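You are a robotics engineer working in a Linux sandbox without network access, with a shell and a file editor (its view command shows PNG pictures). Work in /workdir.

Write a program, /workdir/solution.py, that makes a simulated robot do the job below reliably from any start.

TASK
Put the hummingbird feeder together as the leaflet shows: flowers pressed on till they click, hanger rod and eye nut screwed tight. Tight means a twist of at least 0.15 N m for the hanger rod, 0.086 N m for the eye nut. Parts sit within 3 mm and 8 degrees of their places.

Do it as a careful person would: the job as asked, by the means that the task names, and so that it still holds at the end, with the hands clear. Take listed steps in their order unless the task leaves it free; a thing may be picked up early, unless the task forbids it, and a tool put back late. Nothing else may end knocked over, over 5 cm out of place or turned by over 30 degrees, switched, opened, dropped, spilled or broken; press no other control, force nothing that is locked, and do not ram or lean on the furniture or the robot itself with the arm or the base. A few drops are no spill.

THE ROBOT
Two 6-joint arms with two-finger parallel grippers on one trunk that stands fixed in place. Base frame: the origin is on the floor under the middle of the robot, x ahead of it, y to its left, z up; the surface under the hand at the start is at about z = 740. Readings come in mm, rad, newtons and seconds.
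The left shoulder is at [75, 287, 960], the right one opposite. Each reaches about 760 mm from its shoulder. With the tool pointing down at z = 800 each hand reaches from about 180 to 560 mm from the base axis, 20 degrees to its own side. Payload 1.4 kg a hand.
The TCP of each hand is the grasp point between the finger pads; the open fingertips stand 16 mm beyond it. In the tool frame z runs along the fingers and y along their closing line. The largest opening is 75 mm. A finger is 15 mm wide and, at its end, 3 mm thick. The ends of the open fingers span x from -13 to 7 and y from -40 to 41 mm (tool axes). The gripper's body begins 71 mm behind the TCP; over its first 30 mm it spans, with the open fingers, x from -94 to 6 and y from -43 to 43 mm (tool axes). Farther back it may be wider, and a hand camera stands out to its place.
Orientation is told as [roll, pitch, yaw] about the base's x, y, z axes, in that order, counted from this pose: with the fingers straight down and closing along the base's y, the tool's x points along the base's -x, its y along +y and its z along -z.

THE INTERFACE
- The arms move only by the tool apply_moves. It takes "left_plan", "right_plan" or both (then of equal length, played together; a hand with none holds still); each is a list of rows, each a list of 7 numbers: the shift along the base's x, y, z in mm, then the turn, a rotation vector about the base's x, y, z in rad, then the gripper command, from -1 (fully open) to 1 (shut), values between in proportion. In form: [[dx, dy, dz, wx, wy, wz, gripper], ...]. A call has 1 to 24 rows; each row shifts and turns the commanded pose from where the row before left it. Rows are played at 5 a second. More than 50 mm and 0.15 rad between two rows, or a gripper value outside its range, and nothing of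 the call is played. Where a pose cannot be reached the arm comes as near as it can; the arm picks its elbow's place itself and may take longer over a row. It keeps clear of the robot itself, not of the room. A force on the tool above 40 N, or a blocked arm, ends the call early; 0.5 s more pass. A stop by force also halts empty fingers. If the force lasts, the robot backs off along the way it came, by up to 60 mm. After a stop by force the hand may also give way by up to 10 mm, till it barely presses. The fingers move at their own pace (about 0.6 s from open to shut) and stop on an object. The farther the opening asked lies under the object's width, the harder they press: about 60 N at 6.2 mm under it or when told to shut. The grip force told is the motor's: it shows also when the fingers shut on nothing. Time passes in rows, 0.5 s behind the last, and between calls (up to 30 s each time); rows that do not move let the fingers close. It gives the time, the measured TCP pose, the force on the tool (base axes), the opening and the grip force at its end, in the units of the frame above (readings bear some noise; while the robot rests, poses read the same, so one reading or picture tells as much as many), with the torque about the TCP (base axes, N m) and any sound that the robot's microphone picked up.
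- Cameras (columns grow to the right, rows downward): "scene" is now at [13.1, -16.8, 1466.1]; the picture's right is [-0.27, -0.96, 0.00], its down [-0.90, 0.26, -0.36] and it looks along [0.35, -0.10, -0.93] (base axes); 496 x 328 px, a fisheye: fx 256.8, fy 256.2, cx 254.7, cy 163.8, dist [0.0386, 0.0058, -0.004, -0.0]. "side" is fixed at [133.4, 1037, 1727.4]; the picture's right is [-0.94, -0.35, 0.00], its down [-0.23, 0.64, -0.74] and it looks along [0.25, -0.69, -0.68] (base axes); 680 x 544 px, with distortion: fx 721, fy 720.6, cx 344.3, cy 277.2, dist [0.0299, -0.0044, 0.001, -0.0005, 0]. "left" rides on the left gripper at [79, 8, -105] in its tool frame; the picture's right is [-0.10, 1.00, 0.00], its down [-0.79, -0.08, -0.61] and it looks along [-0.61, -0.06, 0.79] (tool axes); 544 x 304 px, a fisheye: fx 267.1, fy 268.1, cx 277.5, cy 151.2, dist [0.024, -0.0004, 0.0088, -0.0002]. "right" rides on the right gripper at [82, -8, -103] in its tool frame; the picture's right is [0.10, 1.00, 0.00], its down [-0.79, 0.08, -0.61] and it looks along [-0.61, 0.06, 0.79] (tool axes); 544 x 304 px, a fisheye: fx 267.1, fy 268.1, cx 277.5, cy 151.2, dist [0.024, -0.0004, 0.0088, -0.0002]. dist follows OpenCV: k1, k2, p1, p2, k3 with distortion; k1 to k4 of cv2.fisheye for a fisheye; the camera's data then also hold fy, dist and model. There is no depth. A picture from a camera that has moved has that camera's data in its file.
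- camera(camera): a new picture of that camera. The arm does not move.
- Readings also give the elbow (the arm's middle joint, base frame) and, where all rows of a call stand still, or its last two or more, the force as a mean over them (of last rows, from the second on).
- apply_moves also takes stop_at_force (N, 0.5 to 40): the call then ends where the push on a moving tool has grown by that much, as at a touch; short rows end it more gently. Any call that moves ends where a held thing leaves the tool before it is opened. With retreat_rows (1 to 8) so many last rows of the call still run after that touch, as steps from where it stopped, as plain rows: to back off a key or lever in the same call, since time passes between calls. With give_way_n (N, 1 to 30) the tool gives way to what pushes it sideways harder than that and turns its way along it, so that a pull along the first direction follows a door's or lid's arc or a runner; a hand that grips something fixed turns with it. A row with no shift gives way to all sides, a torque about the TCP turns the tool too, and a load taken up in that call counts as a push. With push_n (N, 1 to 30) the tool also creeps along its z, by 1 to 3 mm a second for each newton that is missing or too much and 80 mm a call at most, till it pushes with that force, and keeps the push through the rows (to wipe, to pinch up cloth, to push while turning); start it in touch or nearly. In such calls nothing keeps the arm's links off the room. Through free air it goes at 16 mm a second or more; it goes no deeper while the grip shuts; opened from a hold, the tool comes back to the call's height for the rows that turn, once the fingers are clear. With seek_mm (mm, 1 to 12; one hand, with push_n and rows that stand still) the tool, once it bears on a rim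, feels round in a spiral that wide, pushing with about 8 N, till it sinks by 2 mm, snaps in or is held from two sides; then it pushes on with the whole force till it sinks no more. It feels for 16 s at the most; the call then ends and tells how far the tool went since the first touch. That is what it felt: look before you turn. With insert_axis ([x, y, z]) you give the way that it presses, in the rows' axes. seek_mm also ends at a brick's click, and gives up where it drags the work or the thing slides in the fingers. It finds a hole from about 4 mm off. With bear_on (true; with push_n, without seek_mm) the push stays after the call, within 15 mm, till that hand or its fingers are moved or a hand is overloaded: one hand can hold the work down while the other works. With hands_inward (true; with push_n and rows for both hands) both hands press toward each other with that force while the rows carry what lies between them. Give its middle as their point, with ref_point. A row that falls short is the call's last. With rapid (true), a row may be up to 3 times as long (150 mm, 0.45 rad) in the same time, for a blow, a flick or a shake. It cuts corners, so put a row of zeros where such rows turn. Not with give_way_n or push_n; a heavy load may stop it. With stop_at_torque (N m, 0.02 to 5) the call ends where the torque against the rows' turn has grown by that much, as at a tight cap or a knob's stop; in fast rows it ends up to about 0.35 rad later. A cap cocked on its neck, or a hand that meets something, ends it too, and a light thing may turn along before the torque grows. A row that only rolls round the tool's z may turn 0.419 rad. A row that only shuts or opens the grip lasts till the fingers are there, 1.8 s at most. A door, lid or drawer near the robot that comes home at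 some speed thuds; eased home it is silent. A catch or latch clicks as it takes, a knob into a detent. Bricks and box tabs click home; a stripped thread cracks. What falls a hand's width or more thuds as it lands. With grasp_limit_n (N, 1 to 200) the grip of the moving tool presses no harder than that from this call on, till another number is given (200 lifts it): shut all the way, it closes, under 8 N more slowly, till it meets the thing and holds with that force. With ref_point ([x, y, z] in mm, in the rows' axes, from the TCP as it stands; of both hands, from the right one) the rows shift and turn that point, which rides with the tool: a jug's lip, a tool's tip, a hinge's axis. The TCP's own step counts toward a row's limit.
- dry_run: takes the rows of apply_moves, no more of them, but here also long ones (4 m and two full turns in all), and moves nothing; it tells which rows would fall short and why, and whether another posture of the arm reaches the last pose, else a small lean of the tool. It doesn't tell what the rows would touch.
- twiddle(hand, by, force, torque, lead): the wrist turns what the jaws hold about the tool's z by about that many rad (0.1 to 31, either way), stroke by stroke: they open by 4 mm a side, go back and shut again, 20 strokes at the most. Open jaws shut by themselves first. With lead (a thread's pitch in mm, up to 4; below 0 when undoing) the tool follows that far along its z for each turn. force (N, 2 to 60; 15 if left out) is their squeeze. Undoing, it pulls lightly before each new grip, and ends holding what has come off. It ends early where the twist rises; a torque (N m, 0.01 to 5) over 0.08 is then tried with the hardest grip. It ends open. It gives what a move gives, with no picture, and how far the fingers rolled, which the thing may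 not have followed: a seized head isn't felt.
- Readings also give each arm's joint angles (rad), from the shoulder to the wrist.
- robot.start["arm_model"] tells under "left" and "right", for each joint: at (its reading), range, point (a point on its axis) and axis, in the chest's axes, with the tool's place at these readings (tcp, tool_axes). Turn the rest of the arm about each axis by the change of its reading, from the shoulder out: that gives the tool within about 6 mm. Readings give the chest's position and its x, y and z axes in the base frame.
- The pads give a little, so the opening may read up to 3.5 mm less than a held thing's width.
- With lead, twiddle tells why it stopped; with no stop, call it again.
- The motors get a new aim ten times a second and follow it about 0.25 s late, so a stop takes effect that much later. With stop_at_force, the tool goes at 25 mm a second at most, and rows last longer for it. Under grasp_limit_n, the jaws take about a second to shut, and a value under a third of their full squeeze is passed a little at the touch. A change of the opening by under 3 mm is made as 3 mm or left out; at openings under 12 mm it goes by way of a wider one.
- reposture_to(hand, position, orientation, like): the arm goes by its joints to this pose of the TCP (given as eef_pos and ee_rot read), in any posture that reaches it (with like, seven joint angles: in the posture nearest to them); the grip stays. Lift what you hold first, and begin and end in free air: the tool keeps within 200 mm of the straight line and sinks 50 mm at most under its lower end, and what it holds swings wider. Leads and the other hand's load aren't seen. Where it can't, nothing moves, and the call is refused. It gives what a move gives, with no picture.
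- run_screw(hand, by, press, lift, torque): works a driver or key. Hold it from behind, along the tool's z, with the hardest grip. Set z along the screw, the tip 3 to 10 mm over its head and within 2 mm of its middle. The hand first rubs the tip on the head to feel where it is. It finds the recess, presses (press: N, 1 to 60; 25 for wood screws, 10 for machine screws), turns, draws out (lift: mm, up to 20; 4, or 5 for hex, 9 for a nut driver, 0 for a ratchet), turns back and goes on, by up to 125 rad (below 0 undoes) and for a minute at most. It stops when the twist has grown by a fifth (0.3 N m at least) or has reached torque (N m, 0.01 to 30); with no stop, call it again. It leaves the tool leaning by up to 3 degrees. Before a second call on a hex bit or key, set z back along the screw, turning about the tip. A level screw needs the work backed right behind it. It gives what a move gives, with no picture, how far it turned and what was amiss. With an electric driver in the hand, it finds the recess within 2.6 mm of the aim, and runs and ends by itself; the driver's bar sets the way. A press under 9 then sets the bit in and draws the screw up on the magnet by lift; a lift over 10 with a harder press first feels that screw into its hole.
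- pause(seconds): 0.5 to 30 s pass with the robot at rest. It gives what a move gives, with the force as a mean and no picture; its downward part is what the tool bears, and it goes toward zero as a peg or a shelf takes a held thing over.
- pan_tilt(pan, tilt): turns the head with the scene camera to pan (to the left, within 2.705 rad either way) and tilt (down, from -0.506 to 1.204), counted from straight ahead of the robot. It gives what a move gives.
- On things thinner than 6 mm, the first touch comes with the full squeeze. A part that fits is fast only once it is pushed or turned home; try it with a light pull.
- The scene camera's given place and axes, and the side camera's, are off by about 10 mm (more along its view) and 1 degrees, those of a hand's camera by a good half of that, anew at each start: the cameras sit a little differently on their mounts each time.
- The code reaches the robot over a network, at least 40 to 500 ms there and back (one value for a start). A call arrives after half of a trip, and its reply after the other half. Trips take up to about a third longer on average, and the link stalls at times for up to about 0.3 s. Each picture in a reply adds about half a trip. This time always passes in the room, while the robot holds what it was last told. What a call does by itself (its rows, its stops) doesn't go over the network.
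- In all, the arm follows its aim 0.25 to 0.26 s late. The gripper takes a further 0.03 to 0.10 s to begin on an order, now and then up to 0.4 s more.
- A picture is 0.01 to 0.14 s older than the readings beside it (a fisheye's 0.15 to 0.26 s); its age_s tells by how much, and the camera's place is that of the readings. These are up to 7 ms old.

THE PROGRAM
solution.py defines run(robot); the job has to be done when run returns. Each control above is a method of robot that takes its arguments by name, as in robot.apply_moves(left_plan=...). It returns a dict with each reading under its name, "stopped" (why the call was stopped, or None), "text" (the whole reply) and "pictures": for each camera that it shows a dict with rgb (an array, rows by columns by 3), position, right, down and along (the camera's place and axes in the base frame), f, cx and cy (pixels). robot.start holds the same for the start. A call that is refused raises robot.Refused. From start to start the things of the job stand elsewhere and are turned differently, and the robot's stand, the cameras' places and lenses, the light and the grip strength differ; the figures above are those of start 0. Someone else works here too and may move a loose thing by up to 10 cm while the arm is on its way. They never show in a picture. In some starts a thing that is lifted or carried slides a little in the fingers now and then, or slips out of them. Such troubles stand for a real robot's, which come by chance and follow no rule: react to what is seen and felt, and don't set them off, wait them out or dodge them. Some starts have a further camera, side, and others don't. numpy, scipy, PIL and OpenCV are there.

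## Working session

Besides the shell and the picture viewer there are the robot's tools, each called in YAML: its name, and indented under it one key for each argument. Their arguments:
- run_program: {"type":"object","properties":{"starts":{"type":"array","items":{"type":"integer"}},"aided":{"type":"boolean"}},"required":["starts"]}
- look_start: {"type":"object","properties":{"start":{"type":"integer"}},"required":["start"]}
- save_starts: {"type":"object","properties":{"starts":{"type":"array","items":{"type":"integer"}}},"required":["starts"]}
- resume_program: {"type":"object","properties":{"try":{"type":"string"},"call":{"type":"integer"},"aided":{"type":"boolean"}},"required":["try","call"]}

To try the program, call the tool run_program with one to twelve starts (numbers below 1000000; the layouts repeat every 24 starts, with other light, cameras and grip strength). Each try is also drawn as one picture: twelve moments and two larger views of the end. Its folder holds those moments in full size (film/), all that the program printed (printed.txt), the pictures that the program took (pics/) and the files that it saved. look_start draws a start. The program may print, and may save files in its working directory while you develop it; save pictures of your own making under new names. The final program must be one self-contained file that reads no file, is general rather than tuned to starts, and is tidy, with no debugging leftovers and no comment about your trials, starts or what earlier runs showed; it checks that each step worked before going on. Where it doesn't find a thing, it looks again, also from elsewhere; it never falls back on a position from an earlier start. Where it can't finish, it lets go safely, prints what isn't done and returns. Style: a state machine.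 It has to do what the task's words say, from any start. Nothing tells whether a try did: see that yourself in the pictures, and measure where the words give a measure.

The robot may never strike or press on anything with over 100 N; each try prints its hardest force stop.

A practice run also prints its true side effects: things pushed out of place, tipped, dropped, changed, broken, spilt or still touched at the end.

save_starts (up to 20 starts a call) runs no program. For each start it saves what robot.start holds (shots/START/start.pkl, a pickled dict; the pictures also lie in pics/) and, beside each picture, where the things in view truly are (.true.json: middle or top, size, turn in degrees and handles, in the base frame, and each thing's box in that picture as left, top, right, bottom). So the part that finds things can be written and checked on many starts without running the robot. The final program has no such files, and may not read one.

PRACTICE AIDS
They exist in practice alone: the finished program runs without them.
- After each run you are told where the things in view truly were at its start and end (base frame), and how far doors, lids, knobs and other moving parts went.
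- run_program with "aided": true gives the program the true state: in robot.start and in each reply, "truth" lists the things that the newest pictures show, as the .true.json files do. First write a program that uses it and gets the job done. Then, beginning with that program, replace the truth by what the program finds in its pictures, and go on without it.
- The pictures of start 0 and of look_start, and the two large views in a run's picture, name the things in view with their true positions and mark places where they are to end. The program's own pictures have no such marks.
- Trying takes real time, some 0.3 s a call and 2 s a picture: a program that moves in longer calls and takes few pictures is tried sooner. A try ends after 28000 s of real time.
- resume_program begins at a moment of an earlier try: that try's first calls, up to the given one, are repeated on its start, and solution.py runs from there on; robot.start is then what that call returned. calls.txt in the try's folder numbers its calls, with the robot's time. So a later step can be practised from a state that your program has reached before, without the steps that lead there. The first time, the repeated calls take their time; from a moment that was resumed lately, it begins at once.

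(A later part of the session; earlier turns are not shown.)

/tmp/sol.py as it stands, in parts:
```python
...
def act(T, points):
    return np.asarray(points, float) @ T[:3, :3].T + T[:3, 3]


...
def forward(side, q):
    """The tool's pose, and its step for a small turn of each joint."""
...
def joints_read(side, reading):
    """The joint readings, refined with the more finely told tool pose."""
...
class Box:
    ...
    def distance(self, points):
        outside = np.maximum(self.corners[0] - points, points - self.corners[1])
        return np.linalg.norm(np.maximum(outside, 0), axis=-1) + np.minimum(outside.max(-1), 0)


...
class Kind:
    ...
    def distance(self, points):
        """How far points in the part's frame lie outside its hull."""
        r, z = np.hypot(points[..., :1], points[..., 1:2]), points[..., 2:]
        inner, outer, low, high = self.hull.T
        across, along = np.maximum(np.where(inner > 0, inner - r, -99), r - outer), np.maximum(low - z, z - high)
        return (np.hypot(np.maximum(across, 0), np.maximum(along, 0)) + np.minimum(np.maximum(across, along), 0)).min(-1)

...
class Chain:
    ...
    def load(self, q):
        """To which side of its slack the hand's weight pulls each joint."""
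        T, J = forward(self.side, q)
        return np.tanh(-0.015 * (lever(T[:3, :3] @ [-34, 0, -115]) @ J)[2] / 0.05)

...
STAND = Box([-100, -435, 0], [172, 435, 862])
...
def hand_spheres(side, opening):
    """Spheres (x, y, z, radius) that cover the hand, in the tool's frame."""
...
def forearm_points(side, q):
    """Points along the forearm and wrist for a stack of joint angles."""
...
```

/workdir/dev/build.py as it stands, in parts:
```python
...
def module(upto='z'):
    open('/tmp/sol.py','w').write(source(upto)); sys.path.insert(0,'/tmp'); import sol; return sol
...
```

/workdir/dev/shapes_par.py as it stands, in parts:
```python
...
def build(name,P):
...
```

```bash
cd /workdir && sed -n 300,570p src/p9_job.py
```

```text
        arm.push(arm.q, np.zeros(3))
        self.world.blur(self.world.doubt(self.world.built(), (6 if thread.seated() else 0.7) * RESTING))
        self.release(wide=True)
        self.tie(np.interp(thread.turned, [0, thread.length], [step.loose, step.seat]), 2)
        if thread.strokes > thread.length and not thread.tight():
            raise Trouble(f"the {self.body.kind.name} does not get tight")
        return self.leave if thread.tight() else self.regrip

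    def regrip(self):
        """Takes hold anew of a part that is on its pin but not yet fast."""
        step, body, hold, sides = self.step, self.body, HOLDS[self.body.kind][0], self.fitters()
        arm = self.arm if self.arm and self.arm.side in sides else self.use(sides[0])
        opening = self.wide_opening()
        headings = AROUND if hold.closing is None else azimuth(body.T[:3, :3] @ hold.closing) + np.array([-PI, PI]) / 2
        R = self.planner.fitting_turn(arm.side, pose(DOWN, hold.in_tool), [act(body.T, hold.point)], opening,
                                      self.world.built(), step.thread, headings)
        if R is None:
            raise Trouble(f"no hand can get at the {body.kind.name}")
        self.grasp = grasp = Grasp(arm.side, body.kind, hold, R, body.T, opening)
        if norm(grasp.tool(body.T)[:3, 3] - arm.tool()[:3, 3]) < 15:
            arm.refresh()
            back = wrap(azimuth(R[:, 0]) - azimuth(arm.tool()[:, 0]) - PI + 0.5) + PI - 0.5
            arm.swivel(grasp.tool(body.T), body.T[:3, 3], -back, 0)
        else:
            arm.span = opening
            self.go_to(grasp.hover(body.T))
            self.sighted(body, *step.guides)
            self.approach(body, *step.guides)
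            arm.glide(grasp.tool(body.T), pace=0.15, free=False)
        self.look(body, *step.guides)
        arm.settle(grasp.tool(body.T), hold.in_tool, np.diag([1, 1, 2, 0.02, 0.02, 0.06]), tries=3)
        self.close_on(body)
        return self.screw if step.thread else self.press

    def leave(self):
        """Lets go of a part that is home and checks that it sits at its height."""
        step, body = self.step, self.body
        if body.hand:
            self.release()
        self.withdraw(body, *step.guides)
        if self.over_support()[2] > step.seat + 3.5:
            raise Trouble(f"the {body.kind.name} sits too high")
        self.tie(step.seat, 0.3)
        step.done = True
        self.planner.failed.clear()
        if body.kind is FLOWER:
            step.support.take_on(body, step.offset + step.seat * UP)
        if all(other.done for other in self.steps if other.body.kind is FLOWER):
            for other in self.world.built():
                other.turn_matters, other.turn_known, other.extras = False, False, []
        return self.choose

    def recover(self):
        """Brings the hand back to an empty, raised state after any trouble."""
        step, arm, body = self.step, self.arm, self.world.held()
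        if self.planner is None:
            return self.survey
        if arm is None:
            return self.choose
        if self.grasp:
            self.planner.failed.append(self.grasp)
        if step.thread:
            step.thread.twists.clear()
        arm.push(arm.q, np.zeros(3))
        if body and arm.opening < self.grasp.hold.width - 4.5:
            self.release()
            body.lost, body.sure = not body.fitted, body.fitted
        elif body and not body.fitted:
            self.raise_by(max(10, 0 if self.rest is not None else step.clear - self.over_support()[2]))
            self.rest = body.rest
            return self.set_down
        elif body:
            self.release(wide=True)
        elif self.grasp and arm.span < self.grasp.opening:
            if arm.opening < 1:
                self.body.lost, self.body.sure, self.body.fitted = self.body.fitted, False, False
            arm.set_fingers(self.grasp.opening)
        if arm.tool()[2, 3] < TABLE_Z + 230:
            self.raise_by(45)
        self.look(any_rest=True)
        return self.choose

    def let_go(self):
        """Lowers a part that can be brought nowhere till it bears on something, and leaves it there."""
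        arm, body = self.arm, self.world.held()
        self.world.detach(body)
        count = int((act(body.T, body.kind.cloud())[:, 2].min() - TABLE_Z) / 15) + 2
        self.rig.call("apply_moves", **{arm.side + "_plan": [[0, 0, -15, 0, 0, 0, 1]] * min(count, 24)}, stop_at_force=10)
        arm.sync(arm.q, exact=False)
        arm.set_fingers(self.grasp.opening)
        self.raise_by(90)
        return self.finish

    def finish(self):
        """Takes the hands clear."""
        self.use(None)

    # ------------------------------------------------------------ helpers

    def prepare(self, rests):
        """Plans a grasp for fitting the part (None) or for setting it down in a rest; later ones mean more handling."""
        least = np.inf
        for detour, rest in enumerate(rests):
            grasp = self.planner.grasp(self.body, self.fitters() if rest is None else SIDES, rest)
            if grasp and grasp.risk + self.step.tries * DETOUR * detour < least:
                self.grasp, self.rest, least = grasp, rest, grasp.risk
        if self.grasp and (self.body.sure or self.grasp.R[2, 2] < -0.85):
            return self.pick
        if not self.body.sure:
            return self.inspect
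        self.body.sure = False
        raise Trouble(f"no hand can get at the {self.body.kind.name}")

    def fitters(self):
        """The arms that have room to work at the place of the part in hand, or else the one that has the most."""
        step = next(step for step in self.steps if step.body is self.body)
        hold, site, room = HOLDS[step.body.kind][0], self.dish.T[:2, 3] if self.dish.fitted else self.planner.site, {}
        height = step.level + (step.entry if step.thread else step.clear) + hold.point[2] + hold.in_tool[2]
        for side in SIDES:
            out = unit(site - arm_base(side)[:2])
            R = turns(rot_z, [azimuth(out)] if step.thread else AROUND) @ DOWN
            room[side] = slack(self.planner.joints(side, stacked(R, [*(site + out * norm(step.offset)), height]))).max()
        return [side for side in SIDES if room[side] > min(0.1, max(room.values()) - 0.04)]

    def take_nearest_flower(self):
        """The flowers are alike, so the handiest one is taken for the next peg."""
        waiting = [step for step in self.steps if step.body.kind is FLOWER and not step.body.fitted]
        nearest = min(waiting, key=lambda step: np.inf if step.body.lost else norm(step.body.T[:2, 3] - self.dish.T[:2, 3]))
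        self.step.body, nearest.body = nearest.body, self.step.body
        self.body = self.step.body

    def over_support(self):
        return self.world.pose(self.body)[:3, 3] - self.step.place(0)

    def upright(self, R, height, offset=(0, 0)):
        """The tool's pose, turned about like R, that holds the part upright at this height over its place."""
        held = self.body.T
        R = turn_onto(R @ held[:3, 2], UP) @ R
        return pose(R, self.step.place(height) + [*offset, 0] - R @ held[:3, 3])

    def approach(self, body, *guides):
        """Brings the open hand near its hold in stages, looking after each and making good a miss before going on."""
        arm, grasp, out = self.arm, self.grasp, way_out(self.grasp.R)
        arm.glide(grasp.hover(body.T))
        for _ in range(5):
            off = arm.tool()[:3, 3] - grasp.tool(body.T)[:3, 3]
            aligned = norm(off - (off @ out) * out) < 4.5
            if aligned and off @ out < 30:
                break
            arm.glide(shifted(grasp.tool(body.T), max(22, off @ out - 38 * aligned) * out))
            self.sighted(body, *guides)

    def feel_for_pin(self, R, spread):
        """Taps the held part down where its pin most likely is, given the misses so far; returns whether it went on."""
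        step, distances = self.step, np.linalg.norm(MISSES, axis=1)
        belief = np.exp(-0.5 * (distances / spread) ** 2) + 0.03 * np.exp(-0.5 * (distances / 2.5) ** 2)
        catches = 0.9 / (1 + np.exp((np.linalg.norm(MISSES[:, None] - MISSES, axis=-1) - step.capture) / 0.2))
        for attempt in range(8):
            self.arm.glide(self.upright(R, step.entry + 5.5), pace=0.11, free=attempt == 0)
            self.look(self.body, *step.guides)
            if self.tap(R, MISSES[np.argmax(catches @ belief)]):
                return True
            belief *= 1 - catches[np.argmin(np.linalg.norm(MISSES - self.over_support()[:2], axis=1))]
            self.look(self.body, *step.guides)
        return False

    def tap(self, R, offset):
        """Lowers the held part at this offset from its pin; returns whether it went on."""
        step, arm, origin = self.step, self.arm, self.body.T[:3, 3]
        way = arm.dip_way(origin)[0]
        tolerance = np.diag([0.35 * step.capture] * 2 + [1, 0.015, 0.015, 0.15])
        tolerance[:3, 2] = 1.6 * way
        arm.settle(shifted(self.upright(R, step.entry, offset), -3.8 * way), origin, tolerance, tries=8)
        arm.dip(origin, self.over_support()[2] - step.entry + 7)
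        if self.over_support()[2] > step.entry - 2.2:
            return False
        arm.glide(self.upright(R, step.loose - 2, self.over_support()[:2]), pace=0.1, force=-2 * UP)
        self.body.fitted = self.over_support()[2] < step.loose + max(2.8, 0.3 * (step.entry - step.loose))
        return self.body.fitted

    def tie(self, height, doubt):
        """Takes in that the fitted part stands upright on its pin at this height."""
        world, step = self.world, self.step
        play = (0.1, 0.002) if step.thread else (1.2 if step.body.kind is RING else 0.15, 0.01)
        world.blur(world.doubt([step.body], [1, 1, 8, 0.05, 0.05, 0], act(step.body.T, self.grasp.hold.point)))
        T, H = world.relative(world.body_frame(step.support), world.body_frame(step.body))
        error = np.r_[step.offset + height * UP - T[:3, 3], np.cross(T[:3, 2], UP)[:2]]
        world.require(H[:5], error, np.array([play[0], play[0], doubt, play[1], play[1]]))

    def close_on(self, body):
        """Shuts the fingers, which draw the part to their middle."""
        world, arm, hold = self.world, self.arm, self.grasp.hold
        arm.set_fingers(0, HARDEST if body.fitted and self.step.thread else SQUEEZE)
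        if not hold.width - 4.5 < arm.opening < min(self.grasp.opening - 6, hold.width + 8):
            raise Trouble(f"the fingers have not closed on the {body.kind.name}")
        world.attach(body, arm.side)
        point = act(body.T, hold.point)
        if not body.fitted:
            world.blur(world.doubt([body], [0.4, 2, 0.3, 0.02, 0.1 if hold.low else 0.015, 0.06], point))
        world.require(world.rows(body.slot, lever(point - body.T[:3, 3]))[1:2], -point[1:2],
                      1.0 if body.fitted else 0.5 if body.kind in (FLOWER, NUT) else 0.15)

    def wide_opening(self):
        """An opening in which the fingers can turn round the part."""
        return 11 + (32.4 if self.body.kind is NUT else HOLDS[self.body.kind][0].width + 3)

    def release(self, wide=False):
        body = self.world.held()
        self.world.detach(body)
        self.arm.set_fingers(self.wide_opening() if wide else self.grasp.opening)

    def withdraw(self, body, *others):
        """Draws the open hand off a part and looks at it."""
        self.arm.glide(self.grasp.hover(body.T, self.arm.tool()), pace=0.18)
        self.world.blur(self.world.doubt([body], [0.5, 0.5, 1, 0.01, 0.01, 0]) * body.fitted)
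        self.look(body, *others)

    def use(self, side):
        """Parks the other arm and returns this one."""
        if self.arm is not None and self.arm.side != side:
            self.go(stance(self.arm.side, *PARKED))
        self.arm = self.arms.get(side)
        return self.arm

    def go(self, q):
        arm, load = self.arm, self.world.held()
        if load is None:
            arm.refresh()
        path = self.room.route(arm.side, np.clip(q, Q_LOW, Q_HIGH), max(arm.opening, arm.span), load)
        arm.follow(path, pace=0.5 if load else 0.8)

    def go_to(self, tool):
        self.go(self.arm.chain.reach(tool))

    def raise_by(self, height):
        self.arm.glide(shifted(self.arm.tool(), height * UP), pace=0.15, free=False)

    def look(self, *first, any_rest=False):
        return self.study(self.rig.picture(self.arm.side), first, any_rest)

    def look_from_head(self, pan, tilt, any_rest=False):
        self.rig.call("pan_tilt", pan=pan, tilt=tilt)
        view = self.rig.picture("scene")
        self.study(view, (), any_rest)
        return view

    def study(self, view, first, any_rest):
        seen = self.sight.track(view, first)
        return seen + self.sight.search(view, [body for body in self.world.bodies if body.lost], any_rest)

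    def sighted(self, body, *guides):
        """Takes a picture that has to show one at least of the guides, and the part unless it is merely hidden."""
        seen = self.look(body, *guides)
        if guides and not any(guide in seen for guide in guides):
            self.astray = True
            raise Trouble("the feeder is not to be seen where it should be")
        if body not in seen and (body.hand or body.lost or not body.sure):
            raise Trouble(f"the {body.kind.name} is not to be seen where it should be")


def run(robot):
    Job(robot).run()
```

```bash
cd /workdir && cat src/p1_geometry.py; cat dev/trace.py; cat dev/build.py
```

```text
"""Put the hummingbird feeder together.

A Kalman filter learns the arms' true geometry and the parts' poses from the outlines seen by the cameras.
A state machine then takes the parts in the leaflet's order, fits each one and checks it by sight and feel.
Lengths are in mm, angles in rad, poses are 4 x 4 matrices.
"""
import itertools
import math
import re

import cv2
import numpy as np

PI = math.pi
TABLE_Z = 740.0
UP = np.array([0.0, 0.0, 1.0])
SIDES = {"left": 1, "right": -1}


class Trouble(Exception):
    """A step did not go as it should."""


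# ---------------------------------------------------------------- rigid motions

def norm(v):
    return float(np.linalg.norm(v))


def unit(v):
    v = np.asarray(v, float)
    return v / np.maximum(np.linalg.norm(v, axis=-1, keepdims=True), 1e-12)


def wrap(angle, period=2 * PI):
    return (angle + period / 2) % period - period / 2


def skew(v):
    return np.array([[0.0, -v[2], v[1]], [v[2], 0.0, -v[0]], [-v[1], v[0], 0.0]])


def rotation(vector):
    return cv2.Rodrigues(np.array(vector, float))[0]


def rotvec(R):
    v = np.array([R[2, 1] - R[1, 2], R[0, 2] - R[2, 0], R[1, 0] - R[0, 1]]) / 2
    sine, cosine = norm(v), (np.trace(R) - 1) / 2
    if sine < 1e-6:
        return v if cosine > 0 else PI * unit((R + np.eye(3))[np.argmax(np.diag(R))])
    return v * math.atan2(sine, cosine) / sine


def rot_x(a):
    return rotation([a, 0, 0])


def rot_y(a):
    return rotation([0, a, 0])


def rot_z(a):
    return rotation([0, 0, a])


def turn_onto(a, b):
    """The smallest rotation that takes direction a to direction b."""
    axis = np.cross(a, b)
    angle = math.atan2(norm(axis), np.dot(a, b))
    return rotation((unit(axis) if norm(axis) > 1e-9 else unit(np.cross(a, [0.6, 0.8, 0]))) * angle)


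def pose(R=None, t=(0, 0, 0)):
    T = np.eye(4)
    if R is not None:
        T[:3, :3] = R
    T[:3, 3] = t
    return T


def inv(T):
    return pose(T[:3, :3].T, -T[:3, :3].T @ T[:3, 3])


def act(T, points):
    return np.asarray(points, float) @ T[:3, :3].T + T[:3, 3]


def shifted(T, by):
    return pose(T[:3, :3], T[:3, 3] + by)


def nudged(T, step):
    """T shifted by step[:3] and turned by step[3:] about its own origin."""
    return pose(rotation(step[3:]) @ T[:3, :3], T[:3, 3] + step[:3])


def difference(A, B):
    """The step that nudges B onto A."""
    return np.r_[A[:3, 3] - B[:3, 3], rotvec(A[:3, :3] @ B[:3, :3].T)]


def lever(offset):
    """Carries a small step over to a point that lies at this offset."""
    M = np.eye(6)
    M[:3, 3:] = -skew(offset)
    return M


def both(R):
    return np.kron(np.eye(2), R)


def lean(T):
    """The angle between a pose's z axis and the vertical."""
    return math.acos(min(1.0, max(-1.0, T[2, 2])))


def azimuth(v):
    return math.atan2(v[1], v[0])


def circle(radius, count, z=0.0):
    a = np.arange(count) * 2 * PI / count
    return np.c_[radius * np.cos(a), radius * np.sin(a), np.full(count, z)]


# ---------------------------------------------------------------- arm kinematics

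DOWN = np.diag([-1.0, 1.0, -1.0])
Q_HOME = np.array([0, 0, PI / 2, PI / 2, PI / 2, 0])
Q_LOW = np.array([-2.583, -1.535, 0.26, -1.535, 0.035, -2.059])
Q_HIGH = np.array([3.019, 2.059, 3.054, 1.535, 3.106, 2.059])
JOINT_POINTS = np.array([[60, 0, 919], [80, 0, 960], [80, 0, 1224], [325, 0, 1284], [325, 0, 1210], [325, 0, 1174.7]])


def arm_base(side):
    return np.array([60.0, 300.0 * SIDES[side], 919.0])


def forward(side, q):
    """The tool's pose, and its step for a small turn of each joint."""
    s = SIDES[side]
    axes = np.array([[0, 0, -s], [0, 1, 0], [0, 1, 0], [0, 1, 0], [s, 0, 0], [0, 0, s]], float)
    points = JOINT_POINTS + [0, 300 * s, 0]
    T = np.eye(4)
    for j in range(6):
        R = rotation(axes[j] * (q[j] - Q_HOME[j]))
        joint = pose(R, points[j] - R @ points[j])
        points[j], axes[j] = act(T, points[j]), T[:3, :3] @ axes[j]
        T = T @ joint
    T = T @ pose(DOWN, [281, 300 * s, 1043.7])
    return T, np.vstack([np.cross(axes, T[:3, 3] - points).T, axes.T])


def inverse(side, T):
    """Joint angles for one pose or a stack of poses; NaN where the arm is too short."""
    s = SIDES[side]
    R = T[..., :3, :3]
    wrist = T[..., :3, 3] - 44 * R[..., 0] - 166.3 * R[..., 2] - [60, 300 * s, 960]
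    swing = np.arctan2(wrist[..., 1], wrist[..., 0])
    cos, sin = np.cos(swing)[..., None], np.sin(swing)[..., None]
    ahead, across = cos * R[..., 0, :] + sin * R[..., 1, :], cos * R[..., 1, :] - sin * R[..., 0, :]
    pitch = np.arctan2(-ahead[..., 2], -R[..., 2, 2])
    sway = np.arcsin(np.clip(across[..., 2], -1, 1))
    roll = np.arctan2(-across[..., 0], across[..., 1])
    out = np.hypot(wrist[..., 0], wrist[..., 1]) - 20 + 74 * np.sin(pitch)
    up = wrist[..., 2] + 74 * np.cos(pitch)
    span, upper, fore = np.hypot(out, up), 264.0, math.hypot(245, 60)
    with np.errstate(invalid="ignore"):
        shoulder = np.arctan2(out, up) - np.arccos((upper ** 2 + span ** 2 - fore ** 2) / (2 * upper * span))
        elbow = np.arccos((span ** 2 - upper ** 2 - fore ** 2) / (2 * upper * fore)) - math.atan2(245, 60)
    return np.stack([-s * swing, shoulder, PI / 2 + elbow, PI / 2 + pitch - shoulder - elbow,
                     PI / 2 + s * sway, s * roll], -1)


def slack(q):
    """How far the joints are from their limits; negative where they are out of reach."""
    return np.nan_to_num(np.minimum(q - Q_LOW, Q_HIGH - q), nan=-1.0).min(-1)


def stance(side, swing, radius, height, tilt=0.0, sway=0.0, roll=0.0):
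    """Joint angles for a tool pose given round the arm's base; swing counts toward the other arm."""
    s = SIDES[side]
    R = rot_z(-s * swing)
    place = arm_base(side) * [1, 1, 0] + R @ [radius, 0, height]
    return inverse(side, pose(R @ rot_y(-tilt) @ rot_x(s * sway) @ rot_z(s * roll) @ DOWN, place))


def joints_read(side, reading):
    """The joint readings, refined with the more finely told tool pose."""
    q = np.array(reading[side + "_joint angles"])[[0, 1, 3, 4, 5, 6]]
    roll, pitch, yaw = reading[side + "_ee_rot"]
    told = pose(rot_z(yaw) @ rot_y(pitch) @ rot_x(roll) @ DOWN, reading[side + "_eef_pos"])
    T, J = forward(side, q)
    weight = 1 / np.array([0.05] * 3 + [3e-4] * 3)
    A = np.vstack([J * weight[:, None], np.eye(6) / 3e-4])
    return q + np.linalg.lstsq(A, np.r_[difference(told, T) * weight, np.zeros(6)], rcond=None)[0]


# DEV-ONLY tracing
import pickle, time, traceback, os, functools
np.set_printoptions(precision=1,suppress=True,linewidth=200)
LIMIT=[1150,4200]
class Watchdog(Exception): pass
class Logged:
    def __init__(s, robot):
        s.t0 = time.time()
        s._r = robot; s.start = robot.start; s.Refused = robot.Refused; s.log = [('start', {}, s.slim(robot.start))]
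    def slim(s, r):
        r = dict(r); r['pictures'] = {k: {a: b for a, b in p.items() if a != 'rgb'} for k, p in r.get('pictures', {}).items()}
        return r
    def __getattr__(s, n):
        if n.startswith('_'): raise AttributeError(n)
        f = getattr(s._r, n)
        def g(**kw):
            if len(s.log) > LIMIT[0] or time.time() - s.t0 > LIMIT[1]: raise Watchdog(f'watchdog after {len(s.log)} calls')
            r = f(**kw); s.log.append((n, kw, s.slim(r)))
            snd=[l for l in r['text'].split('\n') if n=='apply_moves' and not l.startswith(('left_','right_','chest','head ','t:','left joints','right joints','stopped'))]
            if snd or r.get('stopped'): tr('   !!',snd,r.get('stopped'))
            return r
        return g
D={'job':None,'out':[],'base':0}
def ncall(): return len(D['job'].rig.robot.log)-1+D['base']
def tr(*a):
    D['out'].append(f"{ncall():4d} "+' '.join(str(x) for x in a))
def short(b): return b.kind.name.split()[-1][:4]+(str(D['job'].world.bodies.index(b)-2) if b.kind is FLOWER else '')
def rel():
    j=D['job']; b=j.world.held()
    b=b or (j.step.body if j.step.body.fitted else None)
    if b is None or b is not j.step.body or j.step.support is None or (j.rest is not None and not b.fitted): return ''
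    T=j.world.pose(b); p=T[:3,3]-j.step.place(0)
    return f"rel {p[0]:.2f} {p[1]:.2f} h {p[2]:.2f} tilt {T[0,2]*1e3:.0f} {T[1,2]*1e3:.0f}" if norm(p[:2])<30 else ''
def wrapm(cls,name,after):
    old=getattr(cls,name)
    @functools.wraps(old)
    def f(self,*a,**k):
        r=old(self,*a,**k); after(self,r,*a,**k); return r
    setattr(cls,name,f)
FITS=[]
wrapm(Sight,'fit',lambda s,r,view,cam,body,T,C: FITS.append((body,r)))
_study=Job.study
def study(self,view,first,any_rest):
    FITS.clear(); t=time.time(); r=_study(self,view,first,any_rest); d={}
    for b,f in FITS:
        if f.count and b in first: d.setdefault(b,[]).append(f)
    b=self.world.held()
    tr('  look',view.name,f'{time.time()-t:.1f}s',' '.join(f"{short(b)}:{v[0].score:.2f}/{v[0].count}/{v[0].surprise:.1f}"+('' if b in r else 'X') for b,v in d.items()),f'+{len(r)}',
       'lost '+','.join(short(b) for b in self.world.bodies if b.lost) if any(b.lost for b in self.world.bodies) else '',
       f"inhand {b.T[:3,3]} {b.T[:3,2]*1e3}" if b else '',rel())
    return r
Job.study=study
def fz(a): return a.rig.reading.get(a.side+'_mean force',a.rig.reading[a.side+'_force'])
wrapm(Arm,'dip',lambda s,r,*a: tr('  dip',rel(),fz(s)))
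wrapm(Arm,'settle',lambda s,r,goal,point,*a,**k: tr('  settled',difference(goal@pose(t=point),s.tool()@pose(t=point))*[1,1,1,1e3,1e3,1e3],rel()))
wrapm(Arm,'glide',lambda s,r,T,**k: tr('  glide',difference(T,s.tool())[:3],rel(),fz(s)) if k.get('force') is not None or k.get('free')==False else 0)
wrapm(Arm,'set_fingers',lambda s,r,*a: tr('  fingers',s.span,s.opening,s.rig.reading[s.side+'_gripper_force'],rel()))
wrapm(Arm,'push',lambda s,r,q,f: tr('  push %.0f'%norm(f),rel(),fz(s)) if norm(f) else 0)
TW=[]
wrapm(Arm,'swivel',lambda s,r,*a,**k: TW.append('%.2f(%.0f)'%(s.twist(),fz(s)[2])) if 'force' in k else 0)
wrapm(Job,'screw',lambda s,r: (tr('  twists',' '.join(TW),'turned %.1f'%s.step.thread.turned,rel()),TW.clear()))
wrapm(Planner,'choose_site',lambda s,r,*a: tr('  site',s.site))
wrapm(Planner,'berth',lambda s,r,*a: tr('  berth',r[0],r[1][:,2]*10))
def state(name):
    old=getattr(Job,name)
    def f(self):
        g=self.grasp
        D['state']=name
        if name not in ('choose','make_room','screw') and not (name=='regrip' and self.step.thread and self.step.thread.turned>4): tr(name.upper(),short(self.body) if self.body else '',f"t={self.rig.reading['t']:.0f}",*((g.side,'rest',self.rest,'hold',g.hold.point,f'lean {math.acos(-g.R[2,2]):.2f} cant {g.R[2,1]:.2f} cost {g.cost:.1f}') if name=='pick' else ()))
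        if name in ('choose','press','fit','regrip','set_down','recover','leave'):
            r=self.rig.robot; n=ncall(); self.rig.robot=None; rd=self.rig.reading; self.rig.reading=r.slim(rd)
            os.makedirs('ck',exist_ok=True); pickle.dump((name,Pk.dumps(self)),open(f'ck/{n}.pkl','wb')); self.rig.robot=r
        try: return old(self)
        except Exception as e: tr('TROUBLE',repr(e)); raise
    f.__name__=name; setattr(Job,name,f)
class Pk:
    """pickles with this module's classes and constants by name"""
    @staticmethod
    def table():
        G=globals(); t={k:v for k,v in G.items() if isinstance(v,(type,Kind)) and (isinstance(v,Kind) or v.__module__==Job.__module__)}
        t.update({f'hold {k.name} {i}':h for k,hs in HOLDS.items() for i,h in enumerate(hs)}); return t
    @staticmethod
    def dumps(o):
        import io,copyreg; ids={id(v):k for k,v in Pk.table().items()}; f=io.BytesIO()
        class P(pickle.Pickler):
            def persistent_id(s,x): return ids.get(id(x))
        P(f,2).dump(o); return f.getvalue()
    @staticmethod
    def loads(b):
        import io; t=Pk.table()
        class U(pickle.Unpickler):
            def persistent_load(s,k): return t[k]
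        return U(io.BytesIO(b)).load()
for _n in ('survey','choose','find','pick','set_down','fit','press','screw','recover','inspect','make_room','find_feeder','regrip','leave','finish'):
    if hasattr(Job,_n): state(_n)
RESUME=None
def run(robot):
    robot=Logged(robot); t0=time.time()
    try:
        if RESUME:
            name,b=pickle.load(open(RESUME[0],'rb')); job=D['job']=Pk.loads(b); job.rig.robot=robot; D['base']=int(RESUME[0].split('/')[-1][:-4])
            if hasattr(job.room,'block'): job.world.block=job.room.block@pose(rot_z(0.095),[-30,0,0]); del job.room.block
            job.survey=getattr(job,RESUME[1] or name)
        else: job=D['job']=Job(robot)
        job.run()
    except Exception: tr(traceback.format_exc()); print(traceback.format_exc()[-500:])
    finally:
        tr('END t=%.0f'%D['job'].rig.reading['t'],' '.join(f'{short(b)}:{D["job"].world.pose(b)[:3,3]}' for b in D['job'].world.known() if b.kind is not FLOWER))
        pickle.dump(robot.log,open('log.pkl','wb')); open('trace.txt','w').write('\n'.join(D['out'])+'\n'); print(f'real {time.time()-t0:.0f}s cpu {time.process_time():.0f}s')
import glob,sys
def source(upto='z'): return ''.join(open(f).read() for f in sorted(glob.glob('/workdir/src/p*.py')) if f.split('/')[-1][:2]<=upto)
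def module(upto='z'):
    open('/tmp/sol.py','w').write(source(upto)); sys.path.insert(0,'/tmp'); import sol; return sol
if __name__=='__main__':
    open('/workdir/solution.py','w').write(source()+''.join(open('/workdir/dev/'+f).read() for f in sys.argv[1:]))
```

```bash
cd /workdir && grep -h "out of reach" runs/*/trace.txt | cut -c1-420 | head -30; echo; grep -c "out of reach" runs/*/trace.txt | grep -v ":0"
```

```text
 244    !! ["right hand out of reach, approached as far as the arm can: row 4 (row 4: the arm would meet the robot's body; short by 5.0 mm and 0.017 rad)"] None
 245    !! ["right hand out of reach, approached as far as the arm can: row 1 (row 1: the arm would meet the robot's body; short by 3.0 mm and 0.0 rad)"] None
 246    !! ["right hand out of reach, approached as far as the arm can: row 1 (row 1: the arm would meet the robot's body; short by 4.0 mm and 0.0 rad)"] None
 247    !! ["right hand out of reach, approached as far as the arm can: row 1 (row 1: the arm would meet the robot's body; short by 3.0 mm and 0.017 rad)"] None
 248    !! ["right hand out of reach, approached as far as the arm can: row 1 (row 1: the arm would meet the robot's body; short by 3.0 mm and 0.0 rad)"] None

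runs/021_start48/trace.txt:5
```

```bash
cd /workdir && cat > /tmp/oor.py <<'E'
import pickle,glob,sys,re
import numpy as np
sys.path.insert(0,'/workdir/dev')
import build
S=build.module('p1')
np.set_printoptions(precision=2,suppress=True,linewidth=200)
for f in sorted(glob.glob('/workdir/runs/0*/log.pkl')):
    try: log=pickle.load(open(f,'rb'))
    except Exception as e: continue
    for i,e in enumerate(log):
        if not (isinstance(e,tuple) and len(e)==3 and isinstance(e[2],dict)): continue
        n,kw,r=e
        t=r.get('text','')
        for l in t.split('\n'):
            if 'out of reach' in l or 'short by' in l:
                side='left' if l.startswith('left') or 'left hand' in l else 'right'
                try:
                    q=S.joints_read(side,r)
                    print(f.split('/')[-2],i,n,side,q,r[side+'_eef_pos'],r[side+'_ee_rot'],re.sub('.*can: ','',l)[:110])
                except Exception as ex: print(f,i,n,l[:100])
E
python /tmp/oor.py | cut -c1-300 | tail -50
```

```text
007_start21 49 apply_moves left [ 0.21 -0.48  2.59  0.66  1.93  0.47] [252.9, 299.7, 886.3] [0.14, -0.492, 0.297] row 5 (row 5: the arm would meet the robot's body; short by 20.0 mm and 0.105 rad)
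007_start3 67 apply_moves right [ 0.47 -0.7   2.74  0.33  1.38  0.04] [248.3, -165.8, 903.8] [0.237, -0.761, 0.41] row 5 (row 5: the arm would meet the robot's body; short by 7.0 mm and 0.017 rad)
021_start48 244 apply_moves right [ 1.07  0.43  2.    0.64  1.6  -1.36] [266.2, -20.8, 813.7] [-0.073, 0.012, 2.428] row 4 (row 4: the arm would meet the robot's body; short by 5.0 mm and 0.017 rad)
021_start48 245 apply_moves right [ 1.07  0.43  2.    0.64  1.6  -1.36] [266.3, -20.8, 813.7] [-0.073, 0.012, 2.428] row 1 (row 1: the arm would meet the robot's body; short by 3.0 mm and 0.0 rad)
021_start48 246 apply_moves right [ 1.07  0.44  2.    0.64  1.6  -1.36] [266.4, -20.7, 813.7] [-0.073, 0.012, 2.428] row 1 (row 1: the arm would meet the robot's body; short by 4.0 mm and 0.0 rad)
021_start48 247 apply_moves right [ 1.07  0.43  2.    0.64  1.6  -1.36] [266.4, -20.6, 813.7] [-0.075, 0.012, 2.428] row 1 (row 1: the arm would meet the robot's body; short by 3.0 mm and 0.017 rad)
021_start48 248 apply_moves right [ 1.07  0.43  2.    0.64  1.6  -1.36] [266.4, -20.6, 813.7] [-0.075, 0.012, 2.428] row 1 (row 1: the arm would meet the robot's body; short by 3.0 mm and 0.0 rad)
```

```bash
cd /workdir && cat > /tmp/oor2.py <<'E'
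import pickle,glob,sys,re
import numpy as np
sys.path.insert(0,'/workdir/dev')
import build
S=build.module('p6')
np.set_printoptions(precision=1,suppress=True,linewidth=200)
for f,i,side in (('007_start21',49,'left'),('007_start3',67,'right'),('021_start48',244,'right')):
    log=pickle.load(open(f'/workdir/runs/{f}/log.pkl','rb'))
    n,kw,r=log[i]
    q=S.joints_read(side,r); T=S.forward(side,q)[0]
    sp=S.hand_spheres(side,r[side+'_gripper_width'])
    P=S.act(T,sp[:,:3])
    d=S.STAND.distance(P)-sp[:,3]
    k=d.argmin()
    print(f,q,'cam',P[-2],P[-1],'min stand gap',d[k],sp[k],P[k]); print('  ',P[-6:-2].tolist(), S.forearm_points(side,q[None])[0].round().tolist())
    print(r['text'][:700])
# min gap to stand over all runs 020, 021
for f in sorted(glob.glob('/workdir/runs/02[01]*/log.pkl')):
    log=pickle.load(open(f,'rb')); best=[]
    for i,(n,kw,r) in enumerate(log):
        for side in S.SIDES:
            if side+'_plan' in kw:
                q=S.joints_read(side,r); T=S.forward(side,q)[0]
                sp=S.hand_spheres(side,r[side+'_gripper_width'])
                P=S.act(T,sp[:,:3]); d=S.STAND.distance(P)-sp[:,3]; k=d.argmin()
                best.append((round(d[k],1),i,side,P[k].round().tolist(),P[-2].round().tolist()))
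    print(f.split('/')[-2],min(best), min(best,key=lambda b: np.hypot(b[4][0],max(abs(b[4][1])-120,0)))[1:])
E
python /tmp/oor2.py
```

```text
007_start21 [ 0.2 -0.5  2.6  0.7  1.9  0.5] cam [125.7 249.9 962.7] [140.9 258.5 941.5] min stand gap 65.05959516556715 [ 7.3 43.7 -6.   0. ] [229.  336.8 893.4]
   [[239.22672197021248, 277.31918381229383, 1016.096403737779], [220.92429957446893, 265.17543283431405, 1055.371722280505], [195.73677628457492, 264.77909966684774, 986.2238257792997], [164.19717035001315, 254.42741171858495, 974.0543634200026]] [[-41.0, 321.0, 1194.0], [7.0, 311.0, 1179.0], [54.0, 301.0, 1165.0], [101.0, 291.0, 1150.0], [149.0, 282.0, 1136.0], [196.0, 272.0, 1121.0], [210.0, 269.0, 1084.0]]
t: 71.9
left_eef_pos: [252.9, 299.7, 886.3]
left_ee_rot: [0.14, -0.492, 0.297]
left_force: [2.0, 1.0, 1.8]
left_moment: [0.03, 0.11, -0.02]
left_gripper_width: 74.8
left_gripper_force: 0.0
left_joint angles: [0.206, -0.483, 0.0, 2.587, 0.663, 1.925, 0.468]
left_elbow: [-41.1, 320.9, 1194.1]
left hand out of reach, approached as far as the arm can: row 5 (row 5: the arm would meet the robot's body; short by 20.0 mm and 0.105 rad)
right_eef_pos: [282.5, -384.2, 981.0]
right_ee_rot: [-0.009, -0.011, 0.004]
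right_force: [1.3, -0.9, 0.6]
right_moment: [-0.04, 0.0, 0.07]
right_gripper_width: 75.1
right_gripper_force: 0.1
right_joint angles: [-0.302, 0.016, 0.0, 1.803, 1.309, 1.576, -0.305]
right_e
007_start3 [ 0.5 -0.7  2.7  0.3  1.4  0. ] cam [ 128.1 -260.4  937.2] [ 145.5 -245.9  921.7] min stand gap 51.69589923865601 [  79.   -8. -105.    8.] [ 145.5 -245.9  921.7]
   [[212.37148348017433, -213.4645821775666, 1022.0193358936228], [188.9045912953107, -235.20746863387006, 1053.6666400399838], [179.137987526701, -226.61475515503676, 981.2319886230159], [153.30032367938213, -239.1197374235843, 960.5912389908862]] [[-74.0, -368.0, 1162.0], [-30.0, -346.0, 1150.0], [14.0, -324.0, 1139.0], [57.0, -301.0, 1127.0], [101.0, -279.0, 1116.0], [145.0, -257.0, 1104.0], [170.0, -244.0, 1075.0]]
t: 100.8
left_eef_pos: [278.1, 400.7, 978.9]
left_ee_rot: [0.012, 0.005, 0.005]
left_force: [-2.3, -1.0, -1.2]
left_moment: [0.01, 0.0, 0.0]
left_gripper_width: 75.0
left_gripper_force: 0.0
left_joint angles: [-0.36, 0.033, 0.0, 1.798, 1.312, 1.585, -0.354]
left_elbow: [86.8, 310.1, 1223.8]
right_eef_pos: [248.3, -165.8, 903.8]
right_ee_rot: [0.237, -0.761, 0.41]
right_force: [1.6, 0.6, 1.4]
right_moment: [0.01, -0.06, -0.04]
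right_gripper_width: 75.0
right_gripper_force: 0.0
right_joint angles: [0.471, -0.702, 0.0, 2.742, 0.328, 1.375, 0.045]
right_elbow: [-74.0, -368.1, 1161.9]
right hand out of reach, approached as far as the arm can: row 5 (row 5: the arm would meet the robot's body; sho
021_start48 [ 1.1  0.4  2.   0.6  1.6 -1.4] cam [327.4 -76.1 946.9] [325.1 -71.5 919.9] min stand gap 15.159513182484943 [-94.  43. -71.   3.] [163.    4.8 880.2]
   [[225.74675695572824, 1.960882941675198, 937.7867742213461], [223.16372969941997, -0.18095984989379232, 982.6614940494338], [266.869201941563, -33.12853600918104, 933.4650620515823], [293.0496149965558, -56.263908391834036, 938.8817507989572]] [[123.0, -185.0, 1199.0], [142.0, -149.0, 1170.0], [162.0, -113.0, 1141.0], [182.0, -77.0, 1111.0], [201.0, -41.0, 1082.0], [221.0, -5.0, 1053.0], [222.0, -2.0, 1013.0]]
t: 415.5
left_eef_pos: [161.2, 528.0, 1000.7]
left_ee_rot: [0.002, -0.009, 1.147]
left_force: [1.8, 2.5, 0.6]
left_moment: [0.05, -0.05, 0.04]
left_gripper_width: 20.9
left_gripper_force: 0.0
left_joint angles: [-1.15, 0.073, 0.0, 1.665, 1.393, 1.573, -0.003]
left_elbow: [76.0, 336.0, 1223.1]
right_eef_pos: [266.2, -20.8, 813.7]
right_ee_rot: [-0.073, 0.012, 2.428]
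right_force: [-0.4, 0.3, 4.9]
right_moment: [-0.03, 0.06, 0.02]
right_gripper_width: 26.0
right_gripper_force: 35.9
right_joint angles: [1.072, 0.435, 0.0, 1.997, 0.641, 1.599, -1.358]
right_elbow: [123.0, -185.1, 1199.0]
right hand out of reach, approached as far as the arm can: row 4 (row 4: the arm would meet the robot's body; 
020_start11 (np.float64(17.6), 270, 'right', [176.0, -14.0, 882.0], [343.0, -99.0, 936.0]) (196, 'right', [223.0, 36.0, 936.0], [218.0, 37.0, 963.0])
020_start12 (np.float64(3.0), 95, 'left', [178.0, -82.0, 863.0], [169.0, 14.0, 918.0]) (88, 'left', [178.0, -85.0, 879.0], [169.0, 11.0, 935.0])
020_start13 (np.float64(27.5), 649, 'left', [217.0, -46.0, 883.0], [217.0, -46.0, 883.0]) (263, 'right', [195.0, 37.0, 927.0], [191.0, 39.0, 955.0])
020_start16 (np.float64(13.2), 239, 'right', [174.0, 89.0, 878.0], [325.0, -19.0, 939.0]) (517, 'right', [261.0, -78.0, 889.0], [191.0, -39.0, 1037.0])
020_start18 (np.float64(17.0), 246, 'right', [187.0, 63.0, 869.0], [310.0, -47.0, 939.0]) (588, 'right', [279.0, 79.0, 931.0], [203.0, 31.0, 1075.0])
020_start21 (np.float64(30.6), 42, 'right', [206.0, 31.0, 838.0], [212.0, -61.0, 902.0]) (239, 'right', [206.0, 18.0, 923.0], [200.0, 17.0, 949.0])
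020_start23 (np.float64(11.9), 77, 'left', [187.0, -50.0, 860.0], [175.0, 43.0, 920.0]) (72, 'left', [187.0, -54.0, 879.0], [174.0, 39.0, 939.0])
020_start9 (np.float64(12.0), 99, 'left', [186.0, -83.0, 867.0], [171.0, 9.0, 929.0]) (92, 'left', [207.0, -67.0, 870.0], [169.0, 5.0, 987.0])
021_start11 (np.float64(47.5), 271, 'right', [205.0, -0.0, 907.0], [200.0, 4.0, 934.0]) (542, 'left', [240.0, 94.0, 943.0], [189.0, 49.0, 1096.0])
021_start48 (np.float64(11.4), 77, 'left', [186.0, -77.0, 858.0], [182.0, 19.0, 915.0]) (397, 'right', [185.0, -73.0, 925.0], [174.0, -164.0, 1072.0])
021_start51 (np.float64(14.4), 286, 'right', [175.0, 16.0, 879.0], [331.0, -83.0, 943.0]) (71, 'left', [219.0, -67.0, 867.0], [171.0, -2.0, 984.0])
021_start54 (np.float64(31.7), 267, 'right', [201.0, 81.0, 881.0], [275.0, -88.0, 945.0]) (506, 'left', [271.0, 104.0, 942.0], [196.0, 91.0, 1090.0])
021_start62 (np.float64(8.9), 95, 'left', [184.0, 3.0, 864.0], [175.0, 94.0, 927.0]) (92, 'left', [185.0, -1.0, 875.0], [172.0, 91.0, 936.0])
021_start63 (np.float64(33.4), 263, 'right', [204.0, 17.0, 879.0], [245.0, -69.0, 936.0]) (283, 'right', [192.0, -11.0, 925.0], [185.0, -9.0, 952.0])
021_start65 (np.float64(7.5), 73, 'left', [182.0, -57.0, 851.0], [165.0, 36.0, 910.0]) (73, 'left', [182.0, -57.0, 851.0], [165.0, 36.0, 910.0])
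021_start68 (np.float64(13.9), 107, 'left', [189.0, -79.0, 865.0], [181.0, 11.0, 928.0]) (100, 'left', [205.0, -65.0, 876.0], [174.0, 8.0, 984.0])
021_start70 (np.float64(11.7), 252, 'right', [190.0, -305.0, 891.0], [190.0, -305.0, 891.0]) (239, 'right', [193.0, 58.0, 916.0], [188.0, 58.0, 943.0])
021_start9 (np.float64(12.8), 284, 'right', [173.0, 63.0, 878.0], [283.0, -84.0, 944.0]) (142, 'left', [201.0, -104.0, 881.0], [167.0, -15.0, 940.0])
```

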